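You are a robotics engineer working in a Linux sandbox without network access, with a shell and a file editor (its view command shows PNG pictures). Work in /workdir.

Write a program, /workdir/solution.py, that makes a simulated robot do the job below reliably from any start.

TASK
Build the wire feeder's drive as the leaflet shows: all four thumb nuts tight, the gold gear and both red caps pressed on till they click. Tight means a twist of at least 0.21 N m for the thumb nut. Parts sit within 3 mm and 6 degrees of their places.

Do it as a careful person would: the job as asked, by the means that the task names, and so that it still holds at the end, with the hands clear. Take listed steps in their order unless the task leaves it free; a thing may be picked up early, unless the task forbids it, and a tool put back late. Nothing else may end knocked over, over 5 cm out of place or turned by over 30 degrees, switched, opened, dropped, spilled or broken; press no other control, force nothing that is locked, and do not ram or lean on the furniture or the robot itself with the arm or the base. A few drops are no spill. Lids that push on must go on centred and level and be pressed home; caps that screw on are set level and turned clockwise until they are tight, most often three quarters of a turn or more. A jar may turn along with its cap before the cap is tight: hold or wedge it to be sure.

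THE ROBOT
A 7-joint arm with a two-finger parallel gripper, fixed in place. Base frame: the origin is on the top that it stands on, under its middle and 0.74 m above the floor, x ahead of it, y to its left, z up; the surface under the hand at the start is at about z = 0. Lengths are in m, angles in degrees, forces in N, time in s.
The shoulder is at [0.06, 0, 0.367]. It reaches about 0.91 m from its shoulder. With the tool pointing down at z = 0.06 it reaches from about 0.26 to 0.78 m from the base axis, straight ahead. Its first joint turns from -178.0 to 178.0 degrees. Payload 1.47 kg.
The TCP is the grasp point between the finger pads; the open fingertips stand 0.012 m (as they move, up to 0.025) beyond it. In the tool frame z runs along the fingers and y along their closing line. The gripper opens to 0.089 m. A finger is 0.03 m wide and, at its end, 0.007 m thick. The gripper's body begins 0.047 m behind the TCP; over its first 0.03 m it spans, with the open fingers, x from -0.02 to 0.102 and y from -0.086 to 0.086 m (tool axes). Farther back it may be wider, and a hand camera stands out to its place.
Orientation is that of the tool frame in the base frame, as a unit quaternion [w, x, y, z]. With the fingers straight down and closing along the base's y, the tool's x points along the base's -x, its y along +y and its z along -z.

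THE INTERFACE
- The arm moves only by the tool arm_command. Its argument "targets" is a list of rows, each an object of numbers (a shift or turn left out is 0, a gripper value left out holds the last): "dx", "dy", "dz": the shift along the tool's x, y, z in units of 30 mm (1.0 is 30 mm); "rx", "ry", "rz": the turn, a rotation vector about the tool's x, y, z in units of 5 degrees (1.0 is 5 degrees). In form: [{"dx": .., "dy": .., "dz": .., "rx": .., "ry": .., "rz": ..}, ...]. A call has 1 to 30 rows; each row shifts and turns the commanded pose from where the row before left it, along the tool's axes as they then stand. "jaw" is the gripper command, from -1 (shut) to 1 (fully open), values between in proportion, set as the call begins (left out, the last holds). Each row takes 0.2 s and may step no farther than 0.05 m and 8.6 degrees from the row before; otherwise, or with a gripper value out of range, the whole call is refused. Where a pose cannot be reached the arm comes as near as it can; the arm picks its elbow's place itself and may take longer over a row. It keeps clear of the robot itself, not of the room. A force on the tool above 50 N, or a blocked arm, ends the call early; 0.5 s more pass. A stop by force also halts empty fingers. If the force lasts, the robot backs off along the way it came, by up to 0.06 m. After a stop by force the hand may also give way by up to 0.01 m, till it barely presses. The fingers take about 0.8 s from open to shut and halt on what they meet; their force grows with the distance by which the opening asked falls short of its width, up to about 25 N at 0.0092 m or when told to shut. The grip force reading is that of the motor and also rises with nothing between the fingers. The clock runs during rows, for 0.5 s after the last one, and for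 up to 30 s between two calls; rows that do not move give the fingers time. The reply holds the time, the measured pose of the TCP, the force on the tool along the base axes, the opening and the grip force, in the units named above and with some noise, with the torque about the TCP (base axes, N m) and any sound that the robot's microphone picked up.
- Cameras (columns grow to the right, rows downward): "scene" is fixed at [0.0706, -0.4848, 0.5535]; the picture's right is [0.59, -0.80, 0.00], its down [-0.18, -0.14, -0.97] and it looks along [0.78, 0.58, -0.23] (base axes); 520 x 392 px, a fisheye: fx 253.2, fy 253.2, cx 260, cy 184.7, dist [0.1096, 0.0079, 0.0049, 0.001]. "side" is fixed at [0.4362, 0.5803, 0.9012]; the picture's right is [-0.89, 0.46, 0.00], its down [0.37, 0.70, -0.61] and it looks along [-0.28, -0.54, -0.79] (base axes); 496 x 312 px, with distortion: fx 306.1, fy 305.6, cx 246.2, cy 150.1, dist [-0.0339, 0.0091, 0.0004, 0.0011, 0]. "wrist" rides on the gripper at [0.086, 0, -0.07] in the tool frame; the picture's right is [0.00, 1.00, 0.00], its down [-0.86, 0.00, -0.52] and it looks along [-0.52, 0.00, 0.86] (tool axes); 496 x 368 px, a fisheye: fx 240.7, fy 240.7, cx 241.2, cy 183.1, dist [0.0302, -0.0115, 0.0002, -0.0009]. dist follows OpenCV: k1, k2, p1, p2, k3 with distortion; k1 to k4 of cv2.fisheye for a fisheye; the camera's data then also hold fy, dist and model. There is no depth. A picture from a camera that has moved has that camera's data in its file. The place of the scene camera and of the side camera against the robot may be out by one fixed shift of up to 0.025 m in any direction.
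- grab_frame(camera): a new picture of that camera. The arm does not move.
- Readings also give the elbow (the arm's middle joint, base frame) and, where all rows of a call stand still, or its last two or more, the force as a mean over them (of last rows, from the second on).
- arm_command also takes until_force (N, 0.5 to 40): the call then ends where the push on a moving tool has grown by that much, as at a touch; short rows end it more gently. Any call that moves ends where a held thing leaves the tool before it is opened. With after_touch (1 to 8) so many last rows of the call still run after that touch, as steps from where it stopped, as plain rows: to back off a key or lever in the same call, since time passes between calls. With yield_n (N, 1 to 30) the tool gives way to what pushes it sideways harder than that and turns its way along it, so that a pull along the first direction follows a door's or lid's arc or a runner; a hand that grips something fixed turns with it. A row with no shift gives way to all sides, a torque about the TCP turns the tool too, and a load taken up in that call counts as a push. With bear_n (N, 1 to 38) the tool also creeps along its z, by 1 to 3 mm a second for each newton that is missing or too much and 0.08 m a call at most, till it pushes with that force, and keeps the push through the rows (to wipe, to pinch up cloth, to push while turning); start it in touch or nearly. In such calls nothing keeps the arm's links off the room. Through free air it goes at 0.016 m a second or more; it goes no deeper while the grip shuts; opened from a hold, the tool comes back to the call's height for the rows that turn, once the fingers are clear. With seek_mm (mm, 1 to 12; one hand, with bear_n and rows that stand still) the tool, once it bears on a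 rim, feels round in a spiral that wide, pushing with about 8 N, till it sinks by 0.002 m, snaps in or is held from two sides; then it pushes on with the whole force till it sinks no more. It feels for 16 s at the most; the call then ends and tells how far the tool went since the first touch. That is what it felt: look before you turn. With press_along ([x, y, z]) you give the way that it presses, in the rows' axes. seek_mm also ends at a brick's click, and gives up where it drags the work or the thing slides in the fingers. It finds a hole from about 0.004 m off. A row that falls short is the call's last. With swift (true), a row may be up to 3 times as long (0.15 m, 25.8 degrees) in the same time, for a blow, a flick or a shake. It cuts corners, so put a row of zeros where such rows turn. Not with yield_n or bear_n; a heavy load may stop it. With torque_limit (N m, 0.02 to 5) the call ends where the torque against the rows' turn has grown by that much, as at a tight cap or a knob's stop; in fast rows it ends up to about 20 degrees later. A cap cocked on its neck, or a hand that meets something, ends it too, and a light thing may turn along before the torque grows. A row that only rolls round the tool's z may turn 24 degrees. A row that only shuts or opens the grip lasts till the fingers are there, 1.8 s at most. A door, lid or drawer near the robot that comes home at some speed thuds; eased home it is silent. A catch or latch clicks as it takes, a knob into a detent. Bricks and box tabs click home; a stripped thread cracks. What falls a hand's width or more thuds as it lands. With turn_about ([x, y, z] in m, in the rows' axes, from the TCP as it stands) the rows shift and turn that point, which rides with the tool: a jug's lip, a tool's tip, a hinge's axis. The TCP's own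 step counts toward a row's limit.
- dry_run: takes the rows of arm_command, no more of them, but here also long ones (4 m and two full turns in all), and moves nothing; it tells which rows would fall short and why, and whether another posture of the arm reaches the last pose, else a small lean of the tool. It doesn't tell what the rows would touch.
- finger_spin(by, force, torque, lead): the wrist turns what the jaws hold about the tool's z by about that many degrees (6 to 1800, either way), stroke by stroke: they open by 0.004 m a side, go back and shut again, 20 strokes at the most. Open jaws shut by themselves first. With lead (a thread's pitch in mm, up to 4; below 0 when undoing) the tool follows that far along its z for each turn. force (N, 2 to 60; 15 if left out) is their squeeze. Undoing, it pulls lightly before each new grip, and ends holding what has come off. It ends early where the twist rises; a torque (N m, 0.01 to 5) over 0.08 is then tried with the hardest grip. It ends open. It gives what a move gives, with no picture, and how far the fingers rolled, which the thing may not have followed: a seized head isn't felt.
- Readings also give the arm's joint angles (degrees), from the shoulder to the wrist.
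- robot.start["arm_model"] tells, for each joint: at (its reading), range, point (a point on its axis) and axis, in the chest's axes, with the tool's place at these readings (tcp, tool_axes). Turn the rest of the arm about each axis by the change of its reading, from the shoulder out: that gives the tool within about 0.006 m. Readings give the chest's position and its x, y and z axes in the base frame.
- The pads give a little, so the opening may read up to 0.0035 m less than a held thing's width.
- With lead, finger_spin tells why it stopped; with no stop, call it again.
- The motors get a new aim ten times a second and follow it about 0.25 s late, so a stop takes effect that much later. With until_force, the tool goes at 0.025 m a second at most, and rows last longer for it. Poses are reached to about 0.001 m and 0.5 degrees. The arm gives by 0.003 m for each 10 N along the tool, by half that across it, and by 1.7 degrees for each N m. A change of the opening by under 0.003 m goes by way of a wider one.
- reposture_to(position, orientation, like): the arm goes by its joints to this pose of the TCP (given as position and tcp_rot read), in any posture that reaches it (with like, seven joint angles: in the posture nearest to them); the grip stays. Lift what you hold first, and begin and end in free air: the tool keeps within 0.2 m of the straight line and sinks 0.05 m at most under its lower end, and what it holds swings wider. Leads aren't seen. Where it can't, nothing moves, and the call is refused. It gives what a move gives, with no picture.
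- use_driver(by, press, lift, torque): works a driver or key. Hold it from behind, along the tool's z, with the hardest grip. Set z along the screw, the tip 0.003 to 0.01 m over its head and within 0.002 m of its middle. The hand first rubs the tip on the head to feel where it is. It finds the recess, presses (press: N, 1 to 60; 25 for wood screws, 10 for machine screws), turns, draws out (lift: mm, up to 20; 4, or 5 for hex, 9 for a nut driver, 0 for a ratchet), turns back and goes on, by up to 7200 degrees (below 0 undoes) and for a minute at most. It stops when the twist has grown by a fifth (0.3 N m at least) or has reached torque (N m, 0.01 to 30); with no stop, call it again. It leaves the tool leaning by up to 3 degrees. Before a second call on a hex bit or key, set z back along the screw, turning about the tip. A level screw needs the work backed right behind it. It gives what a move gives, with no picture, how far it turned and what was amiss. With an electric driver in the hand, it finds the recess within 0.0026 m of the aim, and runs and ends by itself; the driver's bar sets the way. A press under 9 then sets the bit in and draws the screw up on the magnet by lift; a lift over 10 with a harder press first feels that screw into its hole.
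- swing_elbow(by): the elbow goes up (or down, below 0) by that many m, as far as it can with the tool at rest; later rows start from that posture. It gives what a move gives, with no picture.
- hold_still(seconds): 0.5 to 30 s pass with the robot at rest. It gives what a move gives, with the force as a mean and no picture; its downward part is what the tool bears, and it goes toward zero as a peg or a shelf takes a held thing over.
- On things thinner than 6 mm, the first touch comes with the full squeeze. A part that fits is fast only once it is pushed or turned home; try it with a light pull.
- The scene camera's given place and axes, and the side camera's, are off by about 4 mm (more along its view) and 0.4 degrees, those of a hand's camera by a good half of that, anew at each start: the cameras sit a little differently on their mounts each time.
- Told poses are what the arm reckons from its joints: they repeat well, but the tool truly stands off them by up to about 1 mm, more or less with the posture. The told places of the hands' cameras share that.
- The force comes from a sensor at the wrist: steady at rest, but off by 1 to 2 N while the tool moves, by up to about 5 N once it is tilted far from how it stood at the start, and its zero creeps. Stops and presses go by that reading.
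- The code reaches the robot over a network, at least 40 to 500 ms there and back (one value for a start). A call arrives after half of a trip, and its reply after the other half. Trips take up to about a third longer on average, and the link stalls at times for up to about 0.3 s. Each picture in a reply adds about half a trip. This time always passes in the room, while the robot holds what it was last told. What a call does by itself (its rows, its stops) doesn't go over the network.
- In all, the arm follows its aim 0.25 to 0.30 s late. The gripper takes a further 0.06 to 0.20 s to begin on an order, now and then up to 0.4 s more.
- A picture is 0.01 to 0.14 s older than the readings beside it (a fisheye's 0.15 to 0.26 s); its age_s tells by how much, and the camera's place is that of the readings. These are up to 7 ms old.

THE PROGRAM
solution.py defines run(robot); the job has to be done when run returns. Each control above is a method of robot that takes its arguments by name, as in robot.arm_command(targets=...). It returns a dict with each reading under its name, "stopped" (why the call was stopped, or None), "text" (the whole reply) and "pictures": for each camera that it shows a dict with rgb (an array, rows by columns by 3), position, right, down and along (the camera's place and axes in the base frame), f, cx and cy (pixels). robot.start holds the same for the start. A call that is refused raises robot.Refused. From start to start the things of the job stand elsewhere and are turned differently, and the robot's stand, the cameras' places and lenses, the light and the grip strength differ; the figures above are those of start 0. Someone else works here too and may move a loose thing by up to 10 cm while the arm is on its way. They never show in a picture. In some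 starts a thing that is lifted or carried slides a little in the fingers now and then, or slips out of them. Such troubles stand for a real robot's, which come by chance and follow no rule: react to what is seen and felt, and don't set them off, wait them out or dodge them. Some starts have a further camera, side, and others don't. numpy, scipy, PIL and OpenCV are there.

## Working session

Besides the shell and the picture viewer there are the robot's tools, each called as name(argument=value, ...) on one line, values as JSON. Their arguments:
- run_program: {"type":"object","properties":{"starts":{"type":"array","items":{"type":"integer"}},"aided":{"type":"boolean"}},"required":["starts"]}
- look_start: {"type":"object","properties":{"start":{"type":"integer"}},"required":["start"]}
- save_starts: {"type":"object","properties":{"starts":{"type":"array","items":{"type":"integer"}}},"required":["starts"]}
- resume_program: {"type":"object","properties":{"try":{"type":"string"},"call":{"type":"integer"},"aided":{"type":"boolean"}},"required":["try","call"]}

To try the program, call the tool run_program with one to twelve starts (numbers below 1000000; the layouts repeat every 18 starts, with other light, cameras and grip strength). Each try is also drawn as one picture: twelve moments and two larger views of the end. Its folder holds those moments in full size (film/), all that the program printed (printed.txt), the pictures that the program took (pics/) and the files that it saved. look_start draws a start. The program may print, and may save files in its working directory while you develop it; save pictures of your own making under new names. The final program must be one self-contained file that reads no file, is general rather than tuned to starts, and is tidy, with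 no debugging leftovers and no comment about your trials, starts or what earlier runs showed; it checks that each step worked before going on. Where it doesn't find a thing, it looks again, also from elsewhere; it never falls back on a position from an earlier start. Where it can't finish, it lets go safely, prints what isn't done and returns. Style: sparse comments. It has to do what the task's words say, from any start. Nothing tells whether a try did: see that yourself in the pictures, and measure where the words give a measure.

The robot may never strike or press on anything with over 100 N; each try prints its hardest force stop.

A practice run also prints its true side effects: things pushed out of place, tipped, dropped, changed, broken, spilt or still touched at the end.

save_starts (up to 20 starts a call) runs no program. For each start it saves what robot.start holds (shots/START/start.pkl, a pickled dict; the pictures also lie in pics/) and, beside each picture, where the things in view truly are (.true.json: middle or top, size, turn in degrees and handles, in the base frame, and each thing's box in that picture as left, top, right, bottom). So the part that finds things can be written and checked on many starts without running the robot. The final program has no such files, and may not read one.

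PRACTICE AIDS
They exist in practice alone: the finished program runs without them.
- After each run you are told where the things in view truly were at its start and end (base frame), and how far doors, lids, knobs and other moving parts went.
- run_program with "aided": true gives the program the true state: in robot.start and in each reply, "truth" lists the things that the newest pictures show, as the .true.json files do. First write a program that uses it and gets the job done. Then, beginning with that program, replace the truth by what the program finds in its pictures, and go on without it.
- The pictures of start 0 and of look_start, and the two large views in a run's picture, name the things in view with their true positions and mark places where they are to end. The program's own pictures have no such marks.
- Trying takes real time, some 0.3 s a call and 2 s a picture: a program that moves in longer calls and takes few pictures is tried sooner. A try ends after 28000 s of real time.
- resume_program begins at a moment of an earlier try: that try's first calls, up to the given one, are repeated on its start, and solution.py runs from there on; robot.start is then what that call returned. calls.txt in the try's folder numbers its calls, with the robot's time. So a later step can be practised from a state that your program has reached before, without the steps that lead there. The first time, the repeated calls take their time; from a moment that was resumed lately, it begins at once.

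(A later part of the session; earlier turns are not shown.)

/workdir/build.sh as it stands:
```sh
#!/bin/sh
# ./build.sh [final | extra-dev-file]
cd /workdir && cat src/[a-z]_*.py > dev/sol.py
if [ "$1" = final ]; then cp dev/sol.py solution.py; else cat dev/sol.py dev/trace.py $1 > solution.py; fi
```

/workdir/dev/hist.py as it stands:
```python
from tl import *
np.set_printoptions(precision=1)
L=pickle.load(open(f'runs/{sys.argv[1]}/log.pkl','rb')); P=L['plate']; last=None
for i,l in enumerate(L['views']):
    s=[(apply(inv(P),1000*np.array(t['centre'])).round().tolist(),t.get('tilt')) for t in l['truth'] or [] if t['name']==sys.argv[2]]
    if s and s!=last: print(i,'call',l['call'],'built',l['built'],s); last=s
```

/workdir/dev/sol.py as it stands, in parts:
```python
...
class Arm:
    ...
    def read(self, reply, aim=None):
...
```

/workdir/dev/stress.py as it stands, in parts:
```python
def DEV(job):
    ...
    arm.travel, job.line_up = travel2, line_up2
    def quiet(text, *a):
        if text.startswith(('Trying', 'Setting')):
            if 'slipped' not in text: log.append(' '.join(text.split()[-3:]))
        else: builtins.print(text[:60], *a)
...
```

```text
truly, at the end (base frame, m): inlet guide middle [0.221, 0.405, 0.02], turned 94.0 degrees; middle guide middle [0.221, 0.452, 0.02], turned 91.0 degrees; outlet guide middle [0.424, 0.241, 0.02], turned 44.0 degrees; roll gear middle [0.262, 0.535, 0.014], turned -3.0 degrees; grooved roll middle [0.137, 0.554, 0.006], turned 162.0 degrees; pressure arm middle [0.126, 0.26, 0.019], turned -76.0 degrees; pressure roll middle [0.481, 0.456, 0.006], turned -124.0 degrees; roll gear middle [0.449, -0.229, 0.014], turned -107.0 degrees; grooved roll middle [0.195, -0.115, 0.006], turned 43.0 degrees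; pressure arm middle [0.33, 0.003, 0.019], turned 59.0 degrees; pressure roll middle [0.421, 0.006, 0.006], turned -87.0 degrees; drive gear middle [0.35, 0.356, 0.012], turned -134.0 degrees; roll cap middle [0.157, 0.396, 0.008], turned 79.0 degrees; thumb nut middle [0.029, 0.362, 0.009], turned 149.0 degrees; thumb nut middle [0.352, 0.282, 0.009], turned 171.0 degrees; roll cap middle [0.379, -0.148, 0.008], turned 111.0 degrees
 attempt: self.survey(400 + 40 * attempt) or True, 3):
                                    ~~~~~~~~~~~^^^^^^^^^^^^^^^^^^^^
  File "solution.py", line 1242, in survey
    arm.move(raised(arm.aim, 410), OPEN)
    ~~~~~~~~^^^^^^^^^^^^^^^^^^^^^^^^^^^^
  File "solution.py", line 993, in move
    self.travel(line(self.aim, goal), gap)
    ~~~~~~~~~~~^^^^^^^^^^^^^^^^^^^^^^^^^^^
  File "solution.py", line 1751, in travel2
    travel(poses, gap)
    ~~~~~~^^^^^^^^^^^^
  File "solution.py", line 988, in travel
    if not self.follow(poses, gap):
           ~~~~~~~~~~~^^^^^^^^^^^^
  File "solution.py", line 982, in follow
    self.read(self.robot.arm_command(targets=rows, **options), batch[-1])
              ~~~~~~~~~~~~~~~~~~~~~~^^^^^^^^^^^^^^^^^^^^^^^^^
  File "solution.py", line 1691, in call
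    say('#%d' % s.n, name[:3], len(rows), 'rz%.0f' % (5 * sum(r['rz'] for r in rows)), a or '', (1000 * np.array(o['position'])), 'F', o['force'], 'Tz', o['wrist_torque'][2], 'gap %.1f/%s' % (1000 * o['finger_gap'], o['gripper_force']),
    ~~~^^^^^^^^^^^^^^^^^^^^^^^^^^^^^^^^^^^^^^^^^^^^^^^^^^^^^^^^^^^^^^^^^^^^^^^^^^^^^^^^^^^^^^^^^^^^^^^^^^^^^^^^^^^^^^^^^^^^^^^^^^^^^^^^^^^^^^^^^^^^^^^^^^^^^^^^^^^^^^^^^^^^^^^^^^^^^^^^^^^^^^^^^^^^^^^^^^^^^^^^^^^^^^^^^^^^^^^^^^^^^^^^^^^^^
        np.array(o['joint angles']).round().astype(int).tolist(), (o['stopped'] or '')[11:60], o.get('heard') or '', 'SHORT' if 'out of reach' in o['text'] else '')
        ^^^^^^^^^^^^^^^^^^^^^^^^^^^^^^^^^^^^^^^^^^^^^^^^^^^^^^^^^^^^^^^^^^^^^^^^^^^^^^^^^^^^^^^^^^^^^^^^^^^^^^^^^^^^^^^^^^^^^^^^^^^^^^^^^^^^^^^^^^^^^^^^^^^^^^^^^^^^
  File "solution.py", line 1672, in say
    print('%6.1f' % _T[0], *a, file=_F, flush=True)
    ~~~~~^^^^^^^^^^^^^^^^^^^^^^^^^^^^^^^^^^^^^^^^^^
TypeError: DEV.<locals>.quiet() got an unexpected keyword argument 'file'

During handling of the above exception, another exception occurred:

Traceback (most recent call last):
  File "solution.py", line 1729, in run
    say(traceback.format_exc()); print(traceback.format_exc()[-600:])
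    ~~~^^^^^^^^^^^^^^^^^^^^^^^^
  File "solution.py", line 1672, in say
    print('%6.1f' % _T[0], *a, file=_F, flush=True)
    ~~~~~^^^^^^^^^^^^^^^^^^^^^^^^^^^^^^^^^^^^^^^^^^
TypeError: DEV.<locals>.quiet() got an unexpected keyword argument 'file'

start 192: the program crashed; ended at 1 s after 1 calls; force stops 0; side effects: none; picture: runs/036_start192/film.png
truly, at the start (base frame, m): inlet guide middle [0.081, 0.75, 0.02], turned -108.0 degrees; middle guide middle [0.352, 0.399, 0.02], turned 5.0 degrees; outlet guide middle [0.269, 0.057, 0.02], turned 143.0 degrees; roll gear middle [0.161, 0.498, 0.014], turned -94.0 degrees; grooved roll middle [0.116, 0.427, 0.006], turned 54.0 degrees; pressure arm middle [0.406, 0.506, 0.019], turned 4.0 degrees; pressure roll middle [0.167, 0.651, 0.006], turned 133.0 degrees; roll gear middle [0.379, -0.045, 0.014], turned -21.0 degrees; grooved roll middle [0.224, -0.13, 0.006], turned 158.0 degrees; pressure arm middle [0.446, 0.256, 0.019], turned -97.0 degrees; pressure roll middle [0.463, 0.039, 0.006], turned -121.0 degrees; drive gear middle [0.291, 0.171, 0.012], turned 169.0 degrees; roll cap middle [0.249, 0.637, 0.008], turned -9.0 degrees; thumb nut middle [0.306, 0.462, 0.009], turned -84.0 degrees; thumb nut middle [0.267, 0.56, 0.009], turned -81.0 degrees; roll cap middle [0.453, -0.076, 0.008], turned 74.0 degrees
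truly, at the end (base frame, m): inlet guide middle [0.081, 0.75, 0.02], turned -108.0 degrees; middle guide middle [0.352, 0.399, 0.02], turned 5.0 degrees; outlet guide middle [0.269, 0.057, 0.02], turned 143.0 degrees; roll gear middle [0.161, 0.498, 0.014], turned -94.0 degrees; grooved roll middle [0.116, 0.427, 0.006], turned 54.0 degrees; pressure arm middle [0.406, 0.506, 0.019], turned 4.0 degrees; pressure roll middle [0.167, 0.651, 0.006], turned 133.0 degrees; roll gear middle [0.379, -0.045, 0.014], turned -21.0 degrees; grooved roll middle [0.224, -0.13, 0.006], turned 158.0 degrees; pressure arm middle [0.446, 0.256, 0.019], turned -97.0 degrees; pressure roll middle [0.463, 0.039, 0.006], turned -121.0 degrees; drive gear middle [0.291, 0.171, 0.012], turned 169.0 degrees; roll cap middle [0.249, 0.637, 0.008], turned -9.0 degrees; thumb nut middle [0.306, 0.462, 0.009], turned -84.0 degrees; thumb nut middle [0.267, 0.56, 0.009], turned -81.0 degrees; roll cap middle [0.453, -0.076, 0.008], turned 74.0 degrees
 attempt: self.survey(400 + 40 * attempt) or True, 3):
                                    ~~~~~~~~~~~^^^^^^^^^^^^^^^^^^^^
  File "solution.py", line 1242, in survey
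    arm.move(raised(arm.aim, 410), OPEN)
    ~~~~~~~~^^^^^^^^^^^^^^^^^^^^^^^^^^^^
  File "solution.py", line 993, in move
    self.travel(line(self.aim, goal), gap)
    ~~~~~~~~~~~^^^^^^^^^^^^^^^^^^^^^^^^^^^
  File "solution.py", line 1751, in travel2
    travel(poses, gap)
    ~~~~~~^^^^^^^^^^^^
  File "solution.py", line 988, in travel
    if not self.follow(poses, gap):
           ~~~~~~~~~~~^^^^^^^^^^^^
  File "solution.py", line 982, in follow
    self.read(self.robot.arm_command(targets=rows, **options), batch[-1])
              ~~~~~~~~~~~~~~~~~~~~~~^^^^^^^^^^^^^^^^^^^^^^^^^
  File "solution.py", line 1691, in call
    say('#%d' % s.n, name[:3], len(rows), 'rz%.0f' % (5 * sum(r['rz'] for r in rows)), a or '', (1000 * np.array(o['position'])), 'F', o['force'], 'Tz', o['wrist_torque'][2], 'gap %.1f/%s' % (1000 * o['finger_gap'], o['gripper_force']),
    ~~~^^^^^^^^^^^^^^^^^^^^^^^^^^^^^^^^^^^^^^^^^^^^^^^^^^^^^^^^^^^^^^^^^^^^^^^^^^^^^^^^^^^^^^^^^^^^^^^^^^^^^^^^^^^^^^^^^^^^^^^^^^^^^^^^^^^^^^^^^^^^^^^^^^^^^^^^^^^^^^^^^^^^^^^^^^^^^^^^^^^^^^^^^^^^^^^^^^^^^^^^^^^^^^^^^^^^^^^^^^^^^^^^^^^^^
        np.array(o['joint angles']).round().astype(int).tolist(), (o['stopped'] or '')[11:60], o.get('heard') or '', 'SHORT' if 'out of reach' in o['text'] else '')
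        ^^^^^^^^^^^^^^^^^^^^^^^^^^^^^^^^^^^^^^^^^^^^^^^^^^^^^^^^^^^^^^^^^^^^^^^^^^^^^^^^^^^^^^^^^^^^^^^^^^^^^^^^^^^^^^^^^^^^^^^^^^^^^^^^^^^^^^^^^^^^^^^^^^^^^^^^^^^^
  File "solution.py", line 1672, in say
    print('%6.1f' % _T[0], *a, file=_F, flush=True)
    ~~~~~^^^^^^^^^^^^^^^^^^^^^^^^^^^^^^^^^^^^^^^^^^
TypeError: DEV.<locals>.quiet() got an unexpected keyword argument 'file'

During handling of the above exception, another exception occurred:

Traceback (most recent call last):
  File "solution.py", line 1729, in run
    say(traceback.format_exc()); print(traceback.format_exc()[-600:])
    ~~~^^^^^^^^^^^^^^^^^^^^^^^^
  File "solution.py", line 1672, in say
    print('%6.1f' % _T[0], *a, file=_F, flush=True)
    ~~~~~^^^^^^^^^^^^^^^^^^^^^^^^^^^^^^^^^^^^^^^^^^
TypeError: DEV.<locals>.quiet() got an unexpected keyword argument 'file'

start 193: the program crashed; ended at 1 s after 1 calls; force stops 0; side effects: none; picture: runs/036_start193/film.png
truly, at the start (base frame, m): inlet guide middle [0.509, 0.018, 0.02], turned 41.0 degrees; middle guide middle [0.565, -0.036, 0.02], turned 54.0 degrees; outlet guide middle [0.217, -0.155, 0.02], turned 32.0 degrees; roll gear middle [0.648, 0.324, 0.014], turned -122.0 degrees; grooved roll middle [0.402, 0.167, 0.006], turned -124.0 degrees; pressure arm middle [0.425, 0.311, 0.019], turned 142.0 degrees; pressure roll middle [0.577, 0.056, 0.006], turned -98.0 degrees; roll gear middle [0.335, -0.222, 0.014], turned 43.0 degrees; grooved roll middle [0.015, -0.325, 0.006], turned 159.0 degrees; pressure arm middle [0.288, -0.41, 0.019], turned 135.0 degrees; pressure roll middle [0.39, -0.16, 0.006], turned 151.0 degrees; drive gear middle [0.584, 0.226, 0.012], turned 87.0 degrees; roll cap middle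 [0.441, -0.069, 0.008], turned 79.0 degrees; thumb nut middle [0.52, 0.131, 0.009], turned 98.0 degrees; thumb nut middle [0.497, -0.08, 0.009], turned 88.0 degrees; roll cap middle [0.274, -0.257, 0.008], turned -156.0 degrees
truly, at the end (base frame, m): inlet guide middle [0.509, 0.018, 0.02], turned 41.0 degrees; middle guide middle [0.565, -0.036, 0.02], turned 54.0 degrees; outlet guide middle [0.217, -0.155, 0.02], turned 32.0 degrees; roll gear middle [0.648, 0.324, 0.014], turned -122.0 degrees; grooved roll middle [0.402, 0.167, 0.006], turned -124.0 degrees; pressure arm middle [0.425, 0.311, 0.019], turned 142.0 degrees; pressure roll middle [0.577, 0.056, 0.006], turned -98.0 degrees; roll gear middle [0.335, -0.222, 0.014], turned 43.0 degrees; grooved roll middle [0.015, -0.325, 0.006], turned 159.0 degrees; pressure arm middle [0.288, -0.41, 0.019], turned 135.0 degrees; pressure roll middle [0.39, -0.16, 0.006], turned 151.0 degrees; drive gear middle [0.584, 0.226, 0.012], turned 87.0 degrees; roll cap middle [0.441, -0.069, 0.008], turned 79.0 degrees; thumb nut middle [0.52, 0.131, 0.009], turned 98.0 degrees; thumb nut middle [0.497, -0.08, 0.009], turned 88.0 degrees; roll cap middle [0.274, -0.257, 0.008], turned -156.0 degrees
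 attempt: self.survey(400 + 40 * attempt) or True, 3):
                                    ~~~~~~~~~~~^^^^^^^^^^^^^^^^^^^^
  File "solution.py", line 1242, in survey
    arm.move(raised(arm.aim, 410), OPEN)
    ~~~~~~~~^^^^^^^^^^^^^^^^^^^^^^^^^^^^
  File "solution.py", line 993, in move
    self.travel(line(self.aim, goal), gap)
    ~~~~~~~~~~~^^^^^^^^^^^^^^^^^^^^^^^^^^^
  File "solution.py", line 1751, in travel2
    travel(poses, gap)
    ~~~~~~^^^^^^^^^^^^
  File "solution.py", line 988, in travel
    if not self.follow(poses, gap):
           ~~~~~~~~~~~^^^^^^^^^^^^
  File "solution.py", line 982, in follow
    self.read(self.robot.arm_command(targets=rows, **options), batch[-1])
              ~~~~~~~~~~~~~~~~~~~~~~^^^^^^^^^^^^^^^^^^^^^^^^^
  File "solution.py", line 1691, in call
    say('#%d' % s.n, name[:3], len(rows), 'rz%.0f' % (5 * sum(r['rz'] for r in rows)), a or '', (1000 * np.array(o['position'])), 'F', o['force'], 'Tz', o['wrist_torque'][2], 'gap %.1f/%s' % (1000 * o['finger_gap'], o['gripper_force']),
    ~~~^^^^^^^^^^^^^^^^^^^^^^^^^^^^^^^^^^^^^^^^^^^^^^^^^^^^^^^^^^^^^^^^^^^^^^^^^^^^^^^^^^^^^^^^^^^^^^^^^^^^^^^^^^^^^^^^^^^^^^^^^^^^^^^^^^^^^^^^^^^^^^^^^^^^^^^^^^^^^^^^^^^^^^^^^^^^^^^^^^^^^^^^^^^^^^^^^^^^^^^^^^^^^^^^^^^^^^^^^^^^^^^^^^^^^
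        np.array(o['joint angles']).round().astype(int).tolist(), (o['stopped'] or '')[11:60], o.get('heard') or '', 'SHORT' if 'out of reach' in o['text'] else '')
        ^^^^^^^^^^^^^^^^^^^^^^^^^^^^^^^^^^^^^^^^^^^^^^^^^^^^^^^^^^^^^^^^^^^^^^^^^^^^^^^^^^^^^^^^^^^^^^^^^^^^^^^^^^^^^^^^^^^^^^^^^^^^^^^^^^^^^^^^^^^^^^^^^^^^^^^^^^^^
  File "solution.py", line 1672, in say
    print('%6.1f' % _T[0], *a, file=_F, flush=True)
    ~~~~~^^^^^^^^^^^^^^^^^^^^^^^^^^^^^^^^^^^^^^^^^^
TypeError: DEV.<locals>.quiet() got an unexpected keyword argument 'file'

During handling of the above exception, another exception occurred:

Traceback (most recent call last):
  File "solution.py", line 1729, in run
    say(traceback.format_exc()); print(traceback.format_exc()[-600:])
    ~~~^^^^^^^^^^^^^^^^^^^^^^^^
  File "solution.py", line 1672, in say
    print('%6.1f' % _T[0], *a, file=_F, flush=True)
    ~~~~~^^^^^^^^^^^^^^^^^^^^^^^^^^^^^^^^^^^^^^^^^^
TypeError: DEV.<locals>.quiet() got an unexpected keyword argument 'file'

start 194: the program crashed; ended at 1 s after 1 calls; force stops 0; side effects: none; picture: runs/036_start194/film.png
truly, at the start (base frame, m): inlet guide middle [0.429, 0.0, 0.02], turned 103.0 degrees; middle guide middle [0.503, 0.024, 0.02], turned -20.0 degrees; outlet guide middle [0.205, -0.282, 0.02], turned 88.0 degrees; roll gear middle [0.381, 0.044, 0.014], turned -137.0 degrees; grooved roll middle [0.496, 0.133, 0.006], turned -153.0 degrees; pressure arm middle [0.534, 0.233, 0.019], turned 125.0 degrees; pressure roll middle [0.188, 0.143, 0.006], turned -54.0 degrees; roll gear middle [0.079, -0.358, 0.014], turned -130.0 degrees; grooved roll middle [0.257, -0.464, 0.006], turned 138.0 degrees; pressure arm middle [0.398, -0.113, 0.019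], turned 105.0 degrees; pressure roll middle [-0.011, -0.291, 0.006], turned 144.0 degrees; drive gear middle [0.338, -0.301, 0.012], turned -133.0 degrees; roll cap middle [0.393, -0.241, 0.008], turned 22.0 degrees; thumb nut middle [0.472, -0.094, 0.009], turned -76.0 degrees; thumb nut middle [0.472, 0.067, 0.009], turned -54.0 degrees; roll cap middle [0.036, -0.452, 0.008], turned -21.0 degrees
truly, at the end (base frame, m): inlet guide middle [0.429, 0.0, 0.02], turned 103.0 degrees; middle guide middle [0.503, 0.024, 0.02], turned -20.0 degrees; outlet guide middle [0.205, -0.282, 0.02], turned 88.0 degrees; roll gear middle [0.381, 0.044, 0.014], turned -137.0 degrees; grooved roll middle [0.496, 0.133, 0.006], turned -153.0 degrees; pressure arm middle [0.534, 0.233, 0.019], turned 125.0 degrees; pressure roll middle [0.188, 0.143, 0.006], turned -54.0 degrees; roll gear middle [0.079, -0.358, 0.014], turned -130.0 degrees; grooved roll middle [0.257, -0.464, 0.006], turned 138.0 degrees; pressure arm middle [0.398, -0.113, 0.019], turned 105.0 degrees; pressure roll middle [-0.011, -0.291, 0.006], turned 144.0 degrees; drive gear middle [0.338, -0.301, 0.012], turned -133.0 degrees; roll cap middle [0.393, -0.241, 0.008], turned 22.0 degrees; thumb nut middle [0.472, -0.094, 0.009], turned -76.0 degrees; thumb nut middle [0.472, 0.067, 0.009], turned -54.0 degrees; roll cap middle [0.036, -0.452, 0.008], turned -21.0 degrees
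 attempt: self.survey(400 + 40 * attempt) or True, 3):
                                    ~~~~~~~~~~~^^^^^^^^^^^^^^^^^^^^
  File "solution.py", line 1242, in survey
    arm.move(raised(arm.aim, 410), OPEN)
    ~~~~~~~~^^^^^^^^^^^^^^^^^^^^^^^^^^^^
  File "solution.py", line 993, in move
    self.travel(line(self.aim, goal), gap)
    ~~~~~~~~~~~^^^^^^^^^^^^^^^^^^^^^^^^^^^
  File "solution.py", line 1751, in travel2
    travel(poses, gap)
    ~~~~~~^^^^^^^^^^^^
  File "solution.py", line 988, in travel
    if not self.follow(poses, gap):
           ~~~~~~~~~~~^^^^^^^^^^^^
  File "solution.py", line 982, in follow
    self.read(self.robot.arm_command(targets=rows, **options), batch[-1])
              ~~~~~~~~~~~~~~~~~~~~~~^^^^^^^^^^^^^^^^^^^^^^^^^
  File "solution.py", line 1691, in call
    say('#%d' % s.n, name[:3], len(rows), 'rz%.0f' % (5 * sum(r['rz'] for r in rows)), a or '', (1000 * np.array(o['position'])), 'F', o['force'], 'Tz', o['wrist_torque'][2], 'gap %.1f/%s' % (1000 * o['finger_gap'], o['gripper_force']),
    ~~~^^^^^^^^^^^^^^^^^^^^^^^^^^^^^^^^^^^^^^^^^^^^^^^^^^^^^^^^^^^^^^^^^^^^^^^^^^^^^^^^^^^^^^^^^^^^^^^^^^^^^^^^^^^^^^^^^^^^^^^^^^^^^^^^^^^^^^^^^^^^^^^^^^^^^^^^^^^^^^^^^^^^^^^^^^^^^^^^^^^^^^^^^^^^^^^^^^^^^^^^^^^^^^^^^^^^^^^^^^^^^^^^^^^^^
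        np.array(o['joint angles']).round().astype(int).tolist(), (o['stopped'] or '')[11:60], o.get('heard') or '', 'SHORT' if 'out of reach' in o['text'] else '')
        ^^^^^^^^^^^^^^^^^^^^^^^^^^^^^^^^^^^^^^^^^^^^^^^^^^^^^^^^^^^^^^^^^^^^^^^^^^^^^^^^^^^^^^^^^^^^^^^^^^^^^^^^^^^^^^^^^^^^^^^^^^^^^^^^^^^^^^^^^^^^^^^^^^^^^^^^^^^^
  File "solution.py", line 1672, in say
    print('%6.1f' % _T[0], *a, file=_F, flush=True)
    ~~~~~^^^^^^^^^^^^^^^^^^^^^^^^^^^^^^^^^^^^^^^^^^
TypeError: DEV.<locals>.quiet() got an unexpected keyword argument 'file'

During handling of the above exception, another exception occurred:

Traceback (most recent call last):
  File "solution.py", line 1729, in run
    say(traceback.format_exc()); print(traceback.format_exc()[-600:])
    ~~~^^^^^^^^^^^^^^^^^^^^^^^^
  File "solution.py", line 1672, in say
    print('%6.1f' % _T[0], *a, file=_F, flush=True)
    ~~~~~^^^^^^^^^^^^^^^^^^^^^^^^^^^^^^^^^^^^^^^^^^
TypeError: DEV.<locals>.quiet() got an unexpected keyword argument 'file'

start 195: the program crashed; ended at 2 s after 1 calls; force stops 0; side effects: none; picture: runs/036_start195/film.png
truly, at the start (base frame, m): inlet guide middle [0.105, 0.338, 0.02], turned -89.0 degrees; middle guide middle [0.184, 0.107, 0.02], turned 39.0 degrees; outlet guide middle [0.478, 0.363, 0.02], turned -39.0 degrees; roll gear middle [0.057, 0.273, 0.014], turned -149.0 degrees; grooved roll middle [0.358, 0.105, 0.006], turned -127.0 degrees; pressure arm middle [0.161, 0.215, 0.019], turned 119.0 degrees; pressure roll middle [0.286, 0.421, 0.006], turned -87.0 degrees; roll gear middle [0.409, 0.43, 0.014], turned 35.0 degrees; grooved roll middle [0.69, 0.241, 0.006], turned 21.0 degrees; pressure arm middle [0.715, 0.414, 0.019], turned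 -44.0 degrees; pressure roll middle [0.645, 0.316, 0.006], turned 120.0 degrees; drive gear middle [0.211, 0.314, 0.012], turned 92.0 degrees; roll cap middle [0.234, 0.365, 0.008], turned -124.0 degrees; thumb nut middle [0.263, 0.14, 0.009], turned -173.0 degrees; thumb nut middle [0.232, 0.242, 0.009], turned 27.0 degrees; roll cap middle [0.635, 0.374, 0.008], turned 100.0 degrees
truly, at the end (base frame, m): inlet guide middle [0.105, 0.338, 0.02], turned -89.0 degrees; middle guide middle [0.184, 0.107, 0.02], turned 39.0 degrees; outlet guide middle [0.478, 0.363, 0.02], turned -39.0 degrees; roll gear middle [0.057, 0.273, 0.014], turned -149.0 degrees; grooved roll middle [0.358, 0.105, 0.006], turned -127.0 degrees; pressure arm middle [0.161, 0.215, 0.019], turned 119.0 degrees; pressure roll middle [0.286, 0.421, 0.006], turned -87.0 degrees; roll gear middle [0.409, 0.43, 0.014], turned 35.0 degrees; grooved roll middle [0.69, 0.241, 0.006], turned 21.0 degrees; pressure arm middle [0.715, 0.414, 0.019], turned -44.0 degrees; pressure roll middle [0.645, 0.316, 0.006], turned 120.0 degrees; drive gear middle [0.211, 0.314, 0.012], turned 92.0 degrees; roll cap middle [0.234, 0.365, 0.008], turned -124.0 degrees; thumb nut middle [0.263, 0.14, 0.009], turned -173.0 degrees; thumb nut middle [0.232, 0.242, 0.009], turned 27.0 degrees; roll cap middle [0.635, 0.374, 0.008], turned 100.0 degrees
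 attempt: self.survey(400 + 40 * attempt) or True, 3):
                                    ~~~~~~~~~~~^^^^^^^^^^^^^^^^^^^^
  File "solution.py", line 1242, in survey
    arm.move(raised(arm.aim, 410), OPEN)
    ~~~~~~~~^^^^^^^^^^^^^^^^^^^^^^^^^^^^
  File "solution.py", line 993, in move
    self.travel(line(self.aim, goal), gap)
    ~~~~~~~~~~~^^^^^^^^^^^^^^^^^^^^^^^^^^^
  File "solution.py", line 1751, in travel2
    travel(poses, gap)
    ~~~~~~^^^^^^^^^^^^
  File "solution.py", line 988, in travel
    if not self.follow(poses, gap):
           ~~~~~~~~~~~^^^^^^^^^^^^
  File "solution.py", line 982, in follow
    self.read(self.robot.arm_command(targets=rows, **options), batch[-1])
              ~~~~~~~~~~~~~~~~~~~~~~^^^^^^^^^^^^^^^^^^^^^^^^^
  File "solution.py", line 1691, in call
    say('#%d' % s.n, name[:3], len(rows), 'rz%.0f' % (5 * sum(r['rz'] for r in rows)), a or '', (1000 * np.array(o['position'])), 'F', o['force'], 'Tz', o['wrist_torque'][2], 'gap %.1f/%s' % (1000 * o['finger_gap'], o['gripper_force']),
    ~~~^^^^^^^^^^^^^^^^^^^^^^^^^^^^^^^^^^^^^^^^^^^^^^^^^^^^^^^^^^^^^^^^^^^^^^^^^^^^^^^^^^^^^^^^^^^^^^^^^^^^^^^^^^^^^^^^^^^^^^^^^^^^^^^^^^^^^^^^^^^^^^^^^^^^^^^^^^^^^^^^^^^^^^^^^^^^^^^^^^^^^^^^^^^^^^^^^^^^^^^^^^^^^^^^^^^^^^^^^^^^^^^^^^^^^
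        np.array(o['joint angles']).round().astype(int).tolist(), (o['stopped'] or '')[11:60], o.get('heard') or '', 'SHORT' if 'out of reach' in o['text'] else '')
        ^^^^^^^^^^^^^^^^^^^^^^^^^^^^^^^^^^^^^^^^^^^^^^^^^^^^^^^^^^^^^^^^^^^^^^^^^^^^^^^^^^^^^^^^^^^^^^^^^^^^^^^^^^^^^^^^^^^^^^^^^^^^^^^^^^^^^^^^^^^^^^^^^^^^^^^^^^^^
  File "solution.py", line 1672, in say
    print('%6.1f' % _T[0], *a, file=_F, flush=True)
    ~~~~~^^^^^^^^^^^^^^^^^^^^^^^^^^^^^^^^^^^^^^^^^^
TypeError: DEV.<locals>.quiet() got an unexpected keyword argument 'file'

During handling of the above exception, another exception occurred:

Traceback (most recent call last):
  File "solution.py", line 1729, in run
    say(traceback.format_exc()); print(traceback.format_exc()[-600:])
    ~~~^^^^^^^^^^^^^^^^^^^^^^^^
  File "solution.py", line 1672, in say
    print('%6.1f' % _T[0], *a, file=_F, flush=True)
    ~~~~~^^^^^^^^^^^^^^^^^^^^^^^^^^^^^^^^^^^^^^^^^^
TypeError: DEV.<locals>.quiet() got an unexpected keyword argument 'file'

start 196: the program crashed; ended at 1 s after 1 calls; force stops 0; side effects: none; picture: runs/036_start196/film.png
truly, at the start (base frame, m): inlet guide middle [0.392, 0.05, 0.02], turned -146.0 degrees; middle guide middle [0.602, 0.212, 0.02], turned -110.0 degrees; outlet guide middle [0.214, -0.417, 0.02], turned 2.0 degrees; roll gear middle [0.469, 0.283, 0.014], turned -79.0 degrees; grooved roll middle [0.34, 0.221, 0.006], turned 175.0 degrees; pressure arm middle [0.263, 0.103, 0.019], turned 110.0 degrees; pressure roll middle [0.576, -0.008, 0.006], turned -66.0 degrees; roll gear middle [-0.058, -0.373, 0.014], turned -7.0 degrees; grooved roll middle [0.31, -0.288, 0.006], turned -58.0 degrees; pressure arm middle [0.197, -0.217, 0.019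], turned -125.0 degrees; pressure roll middle [0.288, -0.208, 0.006], turned 135.0 degrees; drive gear middle [0.519, 0.127, 0.012], turned -60.0 degrees; roll cap middle [0.43, -0.064, 0.008], turned 12.0 degrees; thumb nut middle [0.417, 0.245, 0.009], turned 24.0 degrees; thumb nut middle [0.491, -0.014, 0.009], turned -98.0 degrees; roll cap middle [0.079, -0.228, 0.008], turned -102.0 degrees
truly, at the end (base frame, m): inlet guide middle [0.392, 0.05, 0.02], turned -146.0 degrees; middle guide middle [0.602, 0.212, 0.02], turned -110.0 degrees; outlet guide middle [0.214, -0.417, 0.02], turned 2.0 degrees; roll gear middle [0.469, 0.283, 0.014], turned -79.0 degrees; grooved roll middle [0.34, 0.221, 0.006], turned 175.0 degrees; pressure arm middle [0.263, 0.103, 0.019], turned 110.0 degrees; pressure roll middle [0.576, -0.008, 0.006], turned -66.0 degrees; roll gear middle [-0.058, -0.373, 0.014], turned -7.0 degrees; grooved roll middle [0.31, -0.288, 0.006], turned -58.0 degrees; pressure arm middle [0.197, -0.217, 0.019], turned -125.0 degrees; pressure roll middle [0.288, -0.208, 0.006], turned 135.0 degrees; drive gear middle [0.519, 0.127, 0.012], turned -60.0 degrees; roll cap middle [0.43, -0.064, 0.008], turned 12.0 degrees; thumb nut middle [0.417, 0.245, 0.009], turned 24.0 degrees; thumb nut middle [0.491, -0.014, 0.009], turned -98.0 degrees; roll cap middle [0.079, -0.228, 0.008], turned -102.0 degrees
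 attempt: self.survey(400 + 40 * attempt) or True, 3):
                                    ~~~~~~~~~~~^^^^^^^^^^^^^^^^^^^^
  File "solution.py", line 1242, in survey
    arm.move(raised(arm.aim, 410), OPEN)
    ~~~~~~~~^^^^^^^^^^^^^^^^^^^^^^^^^^^^
  File "solution.py", line 993, in move
    self.travel(line(self.aim, goal), gap)
    ~~~~~~~~~~~^^^^^^^^^^^^^^^^^^^^^^^^^^^
  File "solution.py", line 1751, in travel2
    travel(poses, gap)
    ~~~~~~^^^^^^^^^^^^
  File "solution.py", line 988, in travel
    if not self.follow(poses, gap):
           ~~~~~~~~~~~^^^^^^^^^^^^
  File "solution.py", line 982, in follow
    self.read(self.robot.arm_command(targets=rows, **options), batch[-1])
              ~~~~~~~~~~~~~~~~~~~~~~^^^^^^^^^^^^^^^^^^^^^^^^^
  File "solution.py", line 1691, in call
    say('#%d' % s.n, name[:3], len(rows), 'rz%.0f' % (5 * sum(r['rz'] for r in rows)), a or '', (1000 * np.array(o['position'])), 'F', o['force'], 'Tz', o['wrist_torque'][2], 'gap %.1f/%s' % (1000 * o['finger_gap'], o['gripper_force']),
    ~~~^^^^^^^^^^^^^^^^^^^^^^^^^^^^^^^^^^^^^^^^^^^^^^^^^^^^^^^^^^^^^^^^^^^^^^^^^^^^^^^^^^^^^^^^^^^^^^^^^^^^^^^^^^^^^^^^^^^^^^^^^^^^^^^^^^^^^^^^^^^^^^^^^^^^^^^^^^^^^^^^^^^^^^^^^^^^^^^^^^^^^^^^^^^^^^^^^^^^^^^^^^^^^^^^^^^^^^^^^^^^^^^^^^^^^
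        np.array(o['joint angles']).round().astype(int).tolist(), (o['stopped'] or '')[11:60], o.get('heard') or '', 'SHORT' if 'out of reach' in o['text'] else '')
        ^^^^^^^^^^^^^^^^^^^^^^^^^^^^^^^^^^^^^^^^^^^^^^^^^^^^^^^^^^^^^^^^^^^^^^^^^^^^^^^^^^^^^^^^^^^^^^^^^^^^^^^^^^^^^^^^^^^^^^^^^^^^^^^^^^^^^^^^^^^^^^^^^^^^^^^^^^^^
  File "solution.py", line 1672, in say
    print('%6.1f' % _T[0], *a, file=_F, flush=True)
    ~~~~~^^^^^^^^^^^^^^^^^^^^^^^^^^^^^^^^^^^^^^^^^^
TypeError: DEV.<locals>.quiet() got an unexpected keyword argument 'file'

During handling of the above exception, another exception occurred:

Traceback (most recent call last):
  File "solution.py", line 1729, in run
    say(traceback.format_exc()); print(traceback.format_exc()[-600:])
    ~~~^^^^^^^^^^^^^^^^^^^^^^^^
  File "solution.py", line 1672, in say
    print('%6.1f' % _T[0], *a, file=_F, flush=True)
    ~~~~~^^^^^^^^^^^^^^^^^^^^^^^^^^^^^^^^^^^^^^^^^^
TypeError: DEV.<locals>.quiet() got an unexpected keyword argument 'file'

start 197: the program crashed; ended at 1 s after 1 calls; force stops 0; side effects: none; picture: runs/036_start197/film.png
truly, at the start (base frame, m): inlet guide middle [0.449, 0.186, 0.02], turned -86.0 degrees; middle guide middle [0.441, 0.139, 0.02], turned -61.0 degrees; outlet guide middle [0.405, 0.089, 0.02], turned -97.0 degrees; roll gear middle [0.086, 0.374, 0.014], turned 103.0 degrees; grooved roll middle [0.127, 0.265, 0.006], turned 128.0 degrees; pressure arm middle [0.427, 0.301, 0.019], turned -135.0 degrees; pressure roll middle [0.362, 0.168, 0.006], turned -1.0 degrees; roll gear middle [0.231, -0.13, 0.014], turned -113.0 degrees; grooved roll middle [0.302, -0.344, 0.006], turned 4.0 degrees; pressure arm middle [0.284, -0.25, 0.019],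 turned 25.0 degrees; pressure roll middle [0.43, -0.201, 0.006], turned 156.0 degrees; drive gear middle [0.117, 0.474, 0.012], turned 87.0 degrees; roll cap middle [0.26, 0.3, 0.008], turned -137.0 degrees; thumb nut middle [0.25, 0.491, 0.009], turned -18.0 degrees; thumb nut middle [0.105, 0.53, 0.009], turned 58.0 degrees; roll cap middle [0.413, -0.295, 0.008], turned -36.0 degrees
truly, at the end (base frame, m): inlet guide middle [0.449, 0.186, 0.02], turned -86.0 degrees; middle guide middle [0.441, 0.139, 0.02], turned -61.0 degrees; outlet guide middle [0.405, 0.089, 0.02], turned -97.0 degrees; roll gear middle [0.086, 0.374, 0.014], turned 103.0 degrees; grooved roll middle [0.127, 0.265, 0.006], turned 128.0 degrees; pressure arm middle [0.427, 0.301, 0.019], turned -135.0 degrees; pressure roll middle [0.362, 0.168, 0.006], turned -1.0 degrees; roll gear middle [0.231, -0.13, 0.014], turned -113.0 degrees; grooved roll middle [0.302, -0.344, 0.006], turned 4.0 degrees; pressure arm middle [0.284, -0.25, 0.019], turned 25.0 degrees; pressure roll middle [0.43, -0.201, 0.006], turned 156.0 degrees; drive gear middle [0.117, 0.474, 0.012], turned 87.0 degrees; roll cap middle [0.26, 0.3, 0.008], turned -137.0 degrees; thumb nut middle [0.25, 0.491, 0.009], turned -18.0 degrees; thumb nut middle [0.105, 0.53, 0.009], turned 58.0 degrees; roll cap middle [0.413, -0.295, 0.008], turned -36.0 degrees
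 attempt: self.survey(400 + 40 * attempt) or True, 3):
                                    ~~~~~~~~~~~^^^^^^^^^^^^^^^^^^^^
  File "solution.py", line 1242, in survey
    arm.move(raised(arm.aim, 410), OPEN)
    ~~~~~~~~^^^^^^^^^^^^^^^^^^^^^^^^^^^^
  File "solution.py", line 993, in move
    self.travel(line(self.aim, goal), gap)
    ~~~~~~~~~~~^^^^^^^^^^^^^^^^^^^^^^^^^^^
  File "solution.py", line 1751, in travel2
    travel(poses, gap)
    ~~~~~~^^^^^^^^^^^^
  File "solution.py", line 988, in travel
    if not self.follow(poses, gap):
           ~~~~~~~~~~~^^^^^^^^^^^^
  File "solution.py", line 982, in follow
    self.read(self.robot.arm_command(targets=rows, **options), batch[-1])
              ~~~~~~~~~~~~~~~~~~~~~~^^^^^^^^^^^^^^^^^^^^^^^^^
  File "solution.py", line 1691, in call
    say('#%d' % s.n, name[:3], len(rows), 'rz%.0f' % (5 * sum(r['rz'] for r in rows)), a or '', (1000 * np.array(o['position'])), 'F', o['force'], 'Tz', o['wrist_torque'][2], 'gap %.1f/%s' % (1000 * o['finger_gap'], o['gripper_force']),
    ~~~^^^^^^^^^^^^^^^^^^^^^^^^^^^^^^^^^^^^^^^^^^^^^^^^^^^^^^^^^^^^^^^^^^^^^^^^^^^^^^^^^^^^^^^^^^^^^^^^^^^^^^^^^^^^^^^^^^^^^^^^^^^^^^^^^^^^^^^^^^^^^^^^^^^^^^^^^^^^^^^^^^^^^^^^^^^^^^^^^^^^^^^^^^^^^^^^^^^^^^^^^^^^^^^^^^^^^^^^^^^^^^^^^^^^^
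        np.array(o['joint angles']).round().astype(int).tolist(), (o['stopped'] or '')[11:60], o.get('heard') or '', 'SHORT' if 'out of reach' in o['text'] else '')
        ^^^^^^^^^^^^^^^^^^^^^^^^^^^^^^^^^^^^^^^^^^^^^^^^^^^^^^^^^^^^^^^^^^^^^^^^^^^^^^^^^^^^^^^^^^^^^^^^^^^^^^^^^^^^^^^^^^^^^^^^^^^^^^^^^^^^^^^^^^^^^^^^^^^^^^^^^^^^
  File "solution.py", line 1672, in say
    print('%6.1f' % _T[0], *a, file=_F, flush=True)
    ~~~~~^^^^^^^^^^^^^^^^^^^^^^^^^^^^^^^^^^^^^^^^^^
TypeError: DEV.<locals>.quiet() got an unexpected keyword argument 'file'

During handling of the above exception, another exception occurred:

Traceback (most recent call last):
  File "solution.py", line 1729, in run
    say(traceback.format_exc()); print(traceback.format_exc()[-600:])
    ~~~^^^^^^^^^^^^^^^^^^^^^^^^
  File "solution.py", line 1672, in say
    print('%6.1f' % _T[0], *a, file=_F, flush=True)
    ~~~~~^^^^^^^^^^^^^^^^^^^^^^^^^^^^^^^^^^^^^^^^^^
TypeError: DEV.<locals>.quiet() got an unexpected keyword argument 'file'
```

```bash
cd /workdir; python3 - <<'E'
s=open('dev/stress.py').read()
s=s.replace("""    def quiet(text, *a):
        if text""","""    def quiet(text, *a, **k):
        if k: builtins.print(text, *a, **k)
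        elif text""")
open('dev/stress.py','w').write(s)
E
./build.sh dev/stress.py; rm -rf runs/036_*; python3 -c "import solution"
```

```text
(no output)
```

run_program(starts=[186,187], aided=true)

```text
start 186: the program ran to its end; ended at 1062 s after 543 calls; force stops 0; side effects: none; picture: runs/037_start186/film.png
truly, at the start (base frame, m): inlet guide middle [0.564, 0.089, 0.02], turned -48.0 degrees; middle guide middle [0.695, 0.291, 0.02], turned 140.0 degrees; outlet guide middle [0.149, -0.255, 0.02], turned 19.0 degrees; roll gear middle [0.508, 0.282, 0.014], turned -165.0 degrees; grooved roll middle [0.661, 0.349, 0.006], turned 107.0 degrees; pressure arm middle [0.732, 0.415, 0.019], turned -25.0 degrees; pressure roll middle [0.674, 0.143, 0.006], turned -21.0 degrees; roll gear middle [0.443, -0.017, 0.014], turned 2.0 degrees; grooved roll middle [0.553, 0.026, 0.006], turned 9.0 degrees; pressure arm middle [0.208, -0.074, 0.019], turned 16.0 degrees; pressure roll middle [0.347, -0.219, 0.006], turned -18.0 degrees; drive gear middle [0.575, 0.521, 0.012], turned -125.0 degrees; roll cap middle [0.358, 0.304, 0.008], turned 104.0 degrees; thumb nut middle [0.543, 0.232, 0.009], turned 146.0 degrees; thumb nut middle [0.614, 0.213, 0.009], turned -132.0 degrees; roll cap middle [0.224, -0.164, 0.008], turned -140.0 degrees
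truly, at the end (base frame, m): inlet guide middle [0.564, 0.089, 0.02], turned -48.0 degrees; middle guide middle [0.695, 0.291, 0.02], turned 140.0 degrees; outlet guide middle [0.344, -0.079, 0.007], turned 129.0 degrees; roll gear middle [0.508, 0.282, 0.014], turned -165.0 degrees; grooved roll middle [0.661, 0.349, 0.006], turned 107.0 degrees; pressure arm middle [0.732, 0.415, 0.019], turned -25.0 degrees; pressure roll middle [0.674, 0.143, 0.006], turned -21.0 degrees; roll gear middle [0.443, -0.017, 0.014], turned 2.0 degrees; grooved roll middle [0.553, 0.026, 0.006], turned 9.0 degrees; pressure arm middle [0.208, -0.074, 0.019], turned 16.0 degrees; pressure roll middle [0.347, -0.219, 0.006], turned -18.0 degrees; drive gear middle [0.575, 0.521, 0.012], turned -125.0 degrees; roll cap middle [0.358, 0.304, 0.008], turned 104.0 degrees; thumb nut middle [0.543, 0.232, 0.009], turned 146.0 degrees; thumb nut middle [0.614, 0.213, 0.009], turned -132.0 degrees; roll cap middle [0.224, -0.164, 0.008], turned -140.0 degrees
Not home: outlet guide, middle guide, inlet guide, drive gea
|0 where it was.x13 guide was found.
sim 1062 s, real 761 s, 543 calls

start 187: the program ran to its end; ended at 1677 s after 860 calls; force stops 0; side effects: none; picture: runs/037_start187/film.png
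truly, at the start (base frame, m): inlet guide middle [0.325, 0.399, 0.02], turned -41.0 degrees; middle guide middle [0.449, 0.284, 0.02], turned 10.0 degrees; outlet guide middle [0.297, -0.176, 0.02], turned -82.0 degrees; roll gear middle [0.179, 0.258, 0.014], turned 82.0 degrees; grooved roll middle [0.303, 0.519, 0.006], turned -92.0 degrees; pressure arm middle [0.416, 0.048, 0.019], turned -6.0 degrees; pressure roll middle [0.299, 0.329, 0.006], turned 153.0 degrees; roll gear middle [0.517, -0.28, 0.014], turned -74.0 degrees; grooved roll middle [0.38, -0.34, 0.006], turned -94.0 degrees; pressure arm middle [0.397, 0.13, 0.019], turned 115.0 degrees; pressure roll middle [0.314, -0.05, 0.006], turned 71.0 degrees; drive gear middle [0.31, 0.26, 0.012], turned -90.0 degrees; roll cap middle [0.071, 0.405, 0.008], turned 41.0 degrees; thumb nut middle [0.231, 0.475, 0.009], turned 177.0 degrees; thumb nut middle [0.161, 0.359, 0.009], turned 143.0 degrees; roll cap middle [0.365, -0.288, 0.008], turned -27.0 degrees
truly, at the end (base frame, m): inlet guide middle [0.258, 0.187, 0.058], turned -90.0 degrees; middle guide middle [0.258, 0.115, 0.058], turned -90.0 degrees; outlet guide middle [0.258, 0.043, 0.058], turned -90.0 degrees; roll gear middle [0.238, 0.149, 0.06], turned 12.0 degrees; grooved roll middle [0.237, 0.149, 0.068], turned -28.0 degrees; pressure arm middle [0.288, 0.175, 0.065], turned -112.0 degrees; pressure roll middle [0.299, 0.329, 0.006], turned 153.0 degrees; roll gear middle [0.238, 0.081, 0.06], turned -111.0 degrees; grooved roll middle [0.238, 0.08, 0.068], turned -86.0 degrees; pressure arm middle [0.289, 0.055, 0.065], turned 110.0 degrees; pressure roll middle [0.314, -0.05, 0.006], turned 71.0 degrees; drive gear middle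 [0.217, 0.115, 0.058], turned -93.0 degrees; roll cap middle [0.071, 0.405, 0.008], turned 41.0 degrees; thumb nut middle [0.231, 0.475, 0.009], turned 177.0 degrees; thumb nut middle [0.238, 0.149, 0.083], turned 156.0 degrees; roll cap middle [0.365, -0.288, 0.008], turned -27.0 degrees
Not home: thumb nut, thumb nut, thumb nut, pressure roll, pr
|2 |3 |4 |5 |8 |9 |11 didn't go home.x2 off its stud. didn't go home.x5 off its stud. in the fingers.x2 off its stud. in the fingers. didn't go home.
max err 2.0
sim 1677 s, real 1176 s, 860 calls
```

```bash
cd /workdir; n=$(grep -n DROP runs/037_start186/out.txt | cut -d: -f1); tail -n +$n runs/037_start186/out.txt | grep "outlet\| pic \|DROP" | head -22 | cut -c1-160; echo; n=$(grep -n DROP runs/037_start187/out.txt | tail -1| cut -d: -f1); tail -n +$n runs/037_start187/out.txt | grep " grip \|TROUBLE\|DROP\|touch at\|seated\| load " | head -16 | cut -c1-160; python3 dev/hist.py 037_start187 "thumb nut" | tail -3
```

```text
 116.9 DROP outlet guide view 14
 121.4 TROUBLE the outlet guide slipped out of the fingers
 121.4 ===== step 0 outlet guide 0.1s [([11.0, 296.0, 85.0, 34.0], -9.8), ([11.0, 296.0, 85.0, -146.0], -8.4)]
 125.1 #65 pic 14
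         outlet guide [344.1 -80.6   7. ] yaw -51 lean 90 sc 0.56+0.03 
 130.2 #68 pic 15
         outlet guide [343.9 -80.8   7. ] yaw -51 lean 90 sc 0.54+0.03 
 130.2 grip 0.2s outlet guide [343.9 -80.8   7. ] yaw -51 lean 90 sc 0.54+0.03 ([-15.0, 287.0, 25.0, -37.0, -0.0, 0.0], 27.4, 'slanted')
 137.3 #71 pic 16
 137.3 TROUBLE the outlet guide isn't where it was
 137.3 ===== step 0 outlet guide 0.1s [([11.0, 296.0, 85.0, 34.0], -8.8), ([11.0, 296.0, 85.0, -146.0], -9.4)]
 142.3 #74 pic 17
         outlet guide [344.5 -80.1   7. ] yaw -52 lean 90 sc 0.50+0.02 
 149.3 #77 pic 18
         outlet guide [345.  -80.4   7. ] yaw -50 lean 90 sc 0.59+0.06 
 149.3 grip 0.1s outlet guide [345.  -80.4   7. ] yaw -50 lean 90 sc 0.59+0.06 ([-15.0, 288.0, 25.0, -35.0, -0.0, 0.0], 27.4, 'slanted')
 155.9 #80 pic 19
 155.9 TROUBLE the outlet guide isn't where it was
 155.9 ===== step 0 outlet guide 0.1s [([11.0, 296.0, 85.0, 34.0], -9.3), ([11.0, 296.0, 85.0, -146.0], -8.9)]
 161.2 #83 pic 20
         outlet guide [341.7 -78.3  13.2] yaw -132 lean 68 sc 0.52+0.01 
 165.9 #86 pic 21

 988.5 DROP thumb nut view 78
 992.4 TROUBLE the thumb nut slipped out of the fingers
 997.4 grip 0.3s thumb nut [ 185.8 -127.2    8.5] yaw 0 lean 0 sc 0.72+0.04 ([-45.0, 179.0, 28.0, 35.0, -0.0, -0.0], -7.0, '')
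1015.2 grip 0.1s thumb nut [ 185.6 -128.5    8.5] yaw 0 lean 0 sc 0.79+0.07 ([-46.0, 180.0, 28.0, 46.0, -0.0, -0.0], -6.8, '')
1024.9 load [1.4 0.1]
1030.8 touch at 13.3
1036.7 seated [-2.4  0.3 -1.4]
1038.5 TROUBLE the thumb nut didn't go home
1060.9 grip 0.0s thumb nut [397.5 218.5   8.5] yaw 0 lean 0 sc 0.83+0.07 ([33.0, 402.0, 28.0, -53.0, -0.0, 0.0], -9.9, '')
1064.8 grip 0.0s thumb nut [398.7 217.6   8.5] yaw 0 lean 0 sc 0.78+0.08 ([33.0, 403.0, 28.0, -53.0, -0.0, 0.0], -9.9, '')
1083.2 load [0.8 0.1]
1088.6 touch at 13.5
1098.9 seated [-2.2  0.7 -0.4]
1100.6 TROUBLE the thumb nut didn't go home
1115.2 grip 0.0s thumb nut [398.6 220.2   8.5] yaw 0 lean 0 sc 0.82+0.05 ([33.0, 404.0, 28.0, 37.0, -0.0, -0.0], -9.9, '')
1119.9 grip 0.0s thumb nut [398.  221.8   8.5] yaw 0 lean 0 sc 0.70+0.06 ([33.0, 404.0, 28.0, 37.0, -0.0, -0.0], -9.9, '')
0 call 5 built 0 [([-360.0, -26.0, -37.0], 0), ([-244.0, -96.0, -37.0], 0)]
76 call 483 built 10 [([-360.0, -26.0, -37.0], 0), ([-34.0, -20.0, 65.0], 0)]
77 call 519 built 11 [([-360.0, -26.0, -37.0], 0), ([-34.0, -19.0, 37.0], 0)]
```

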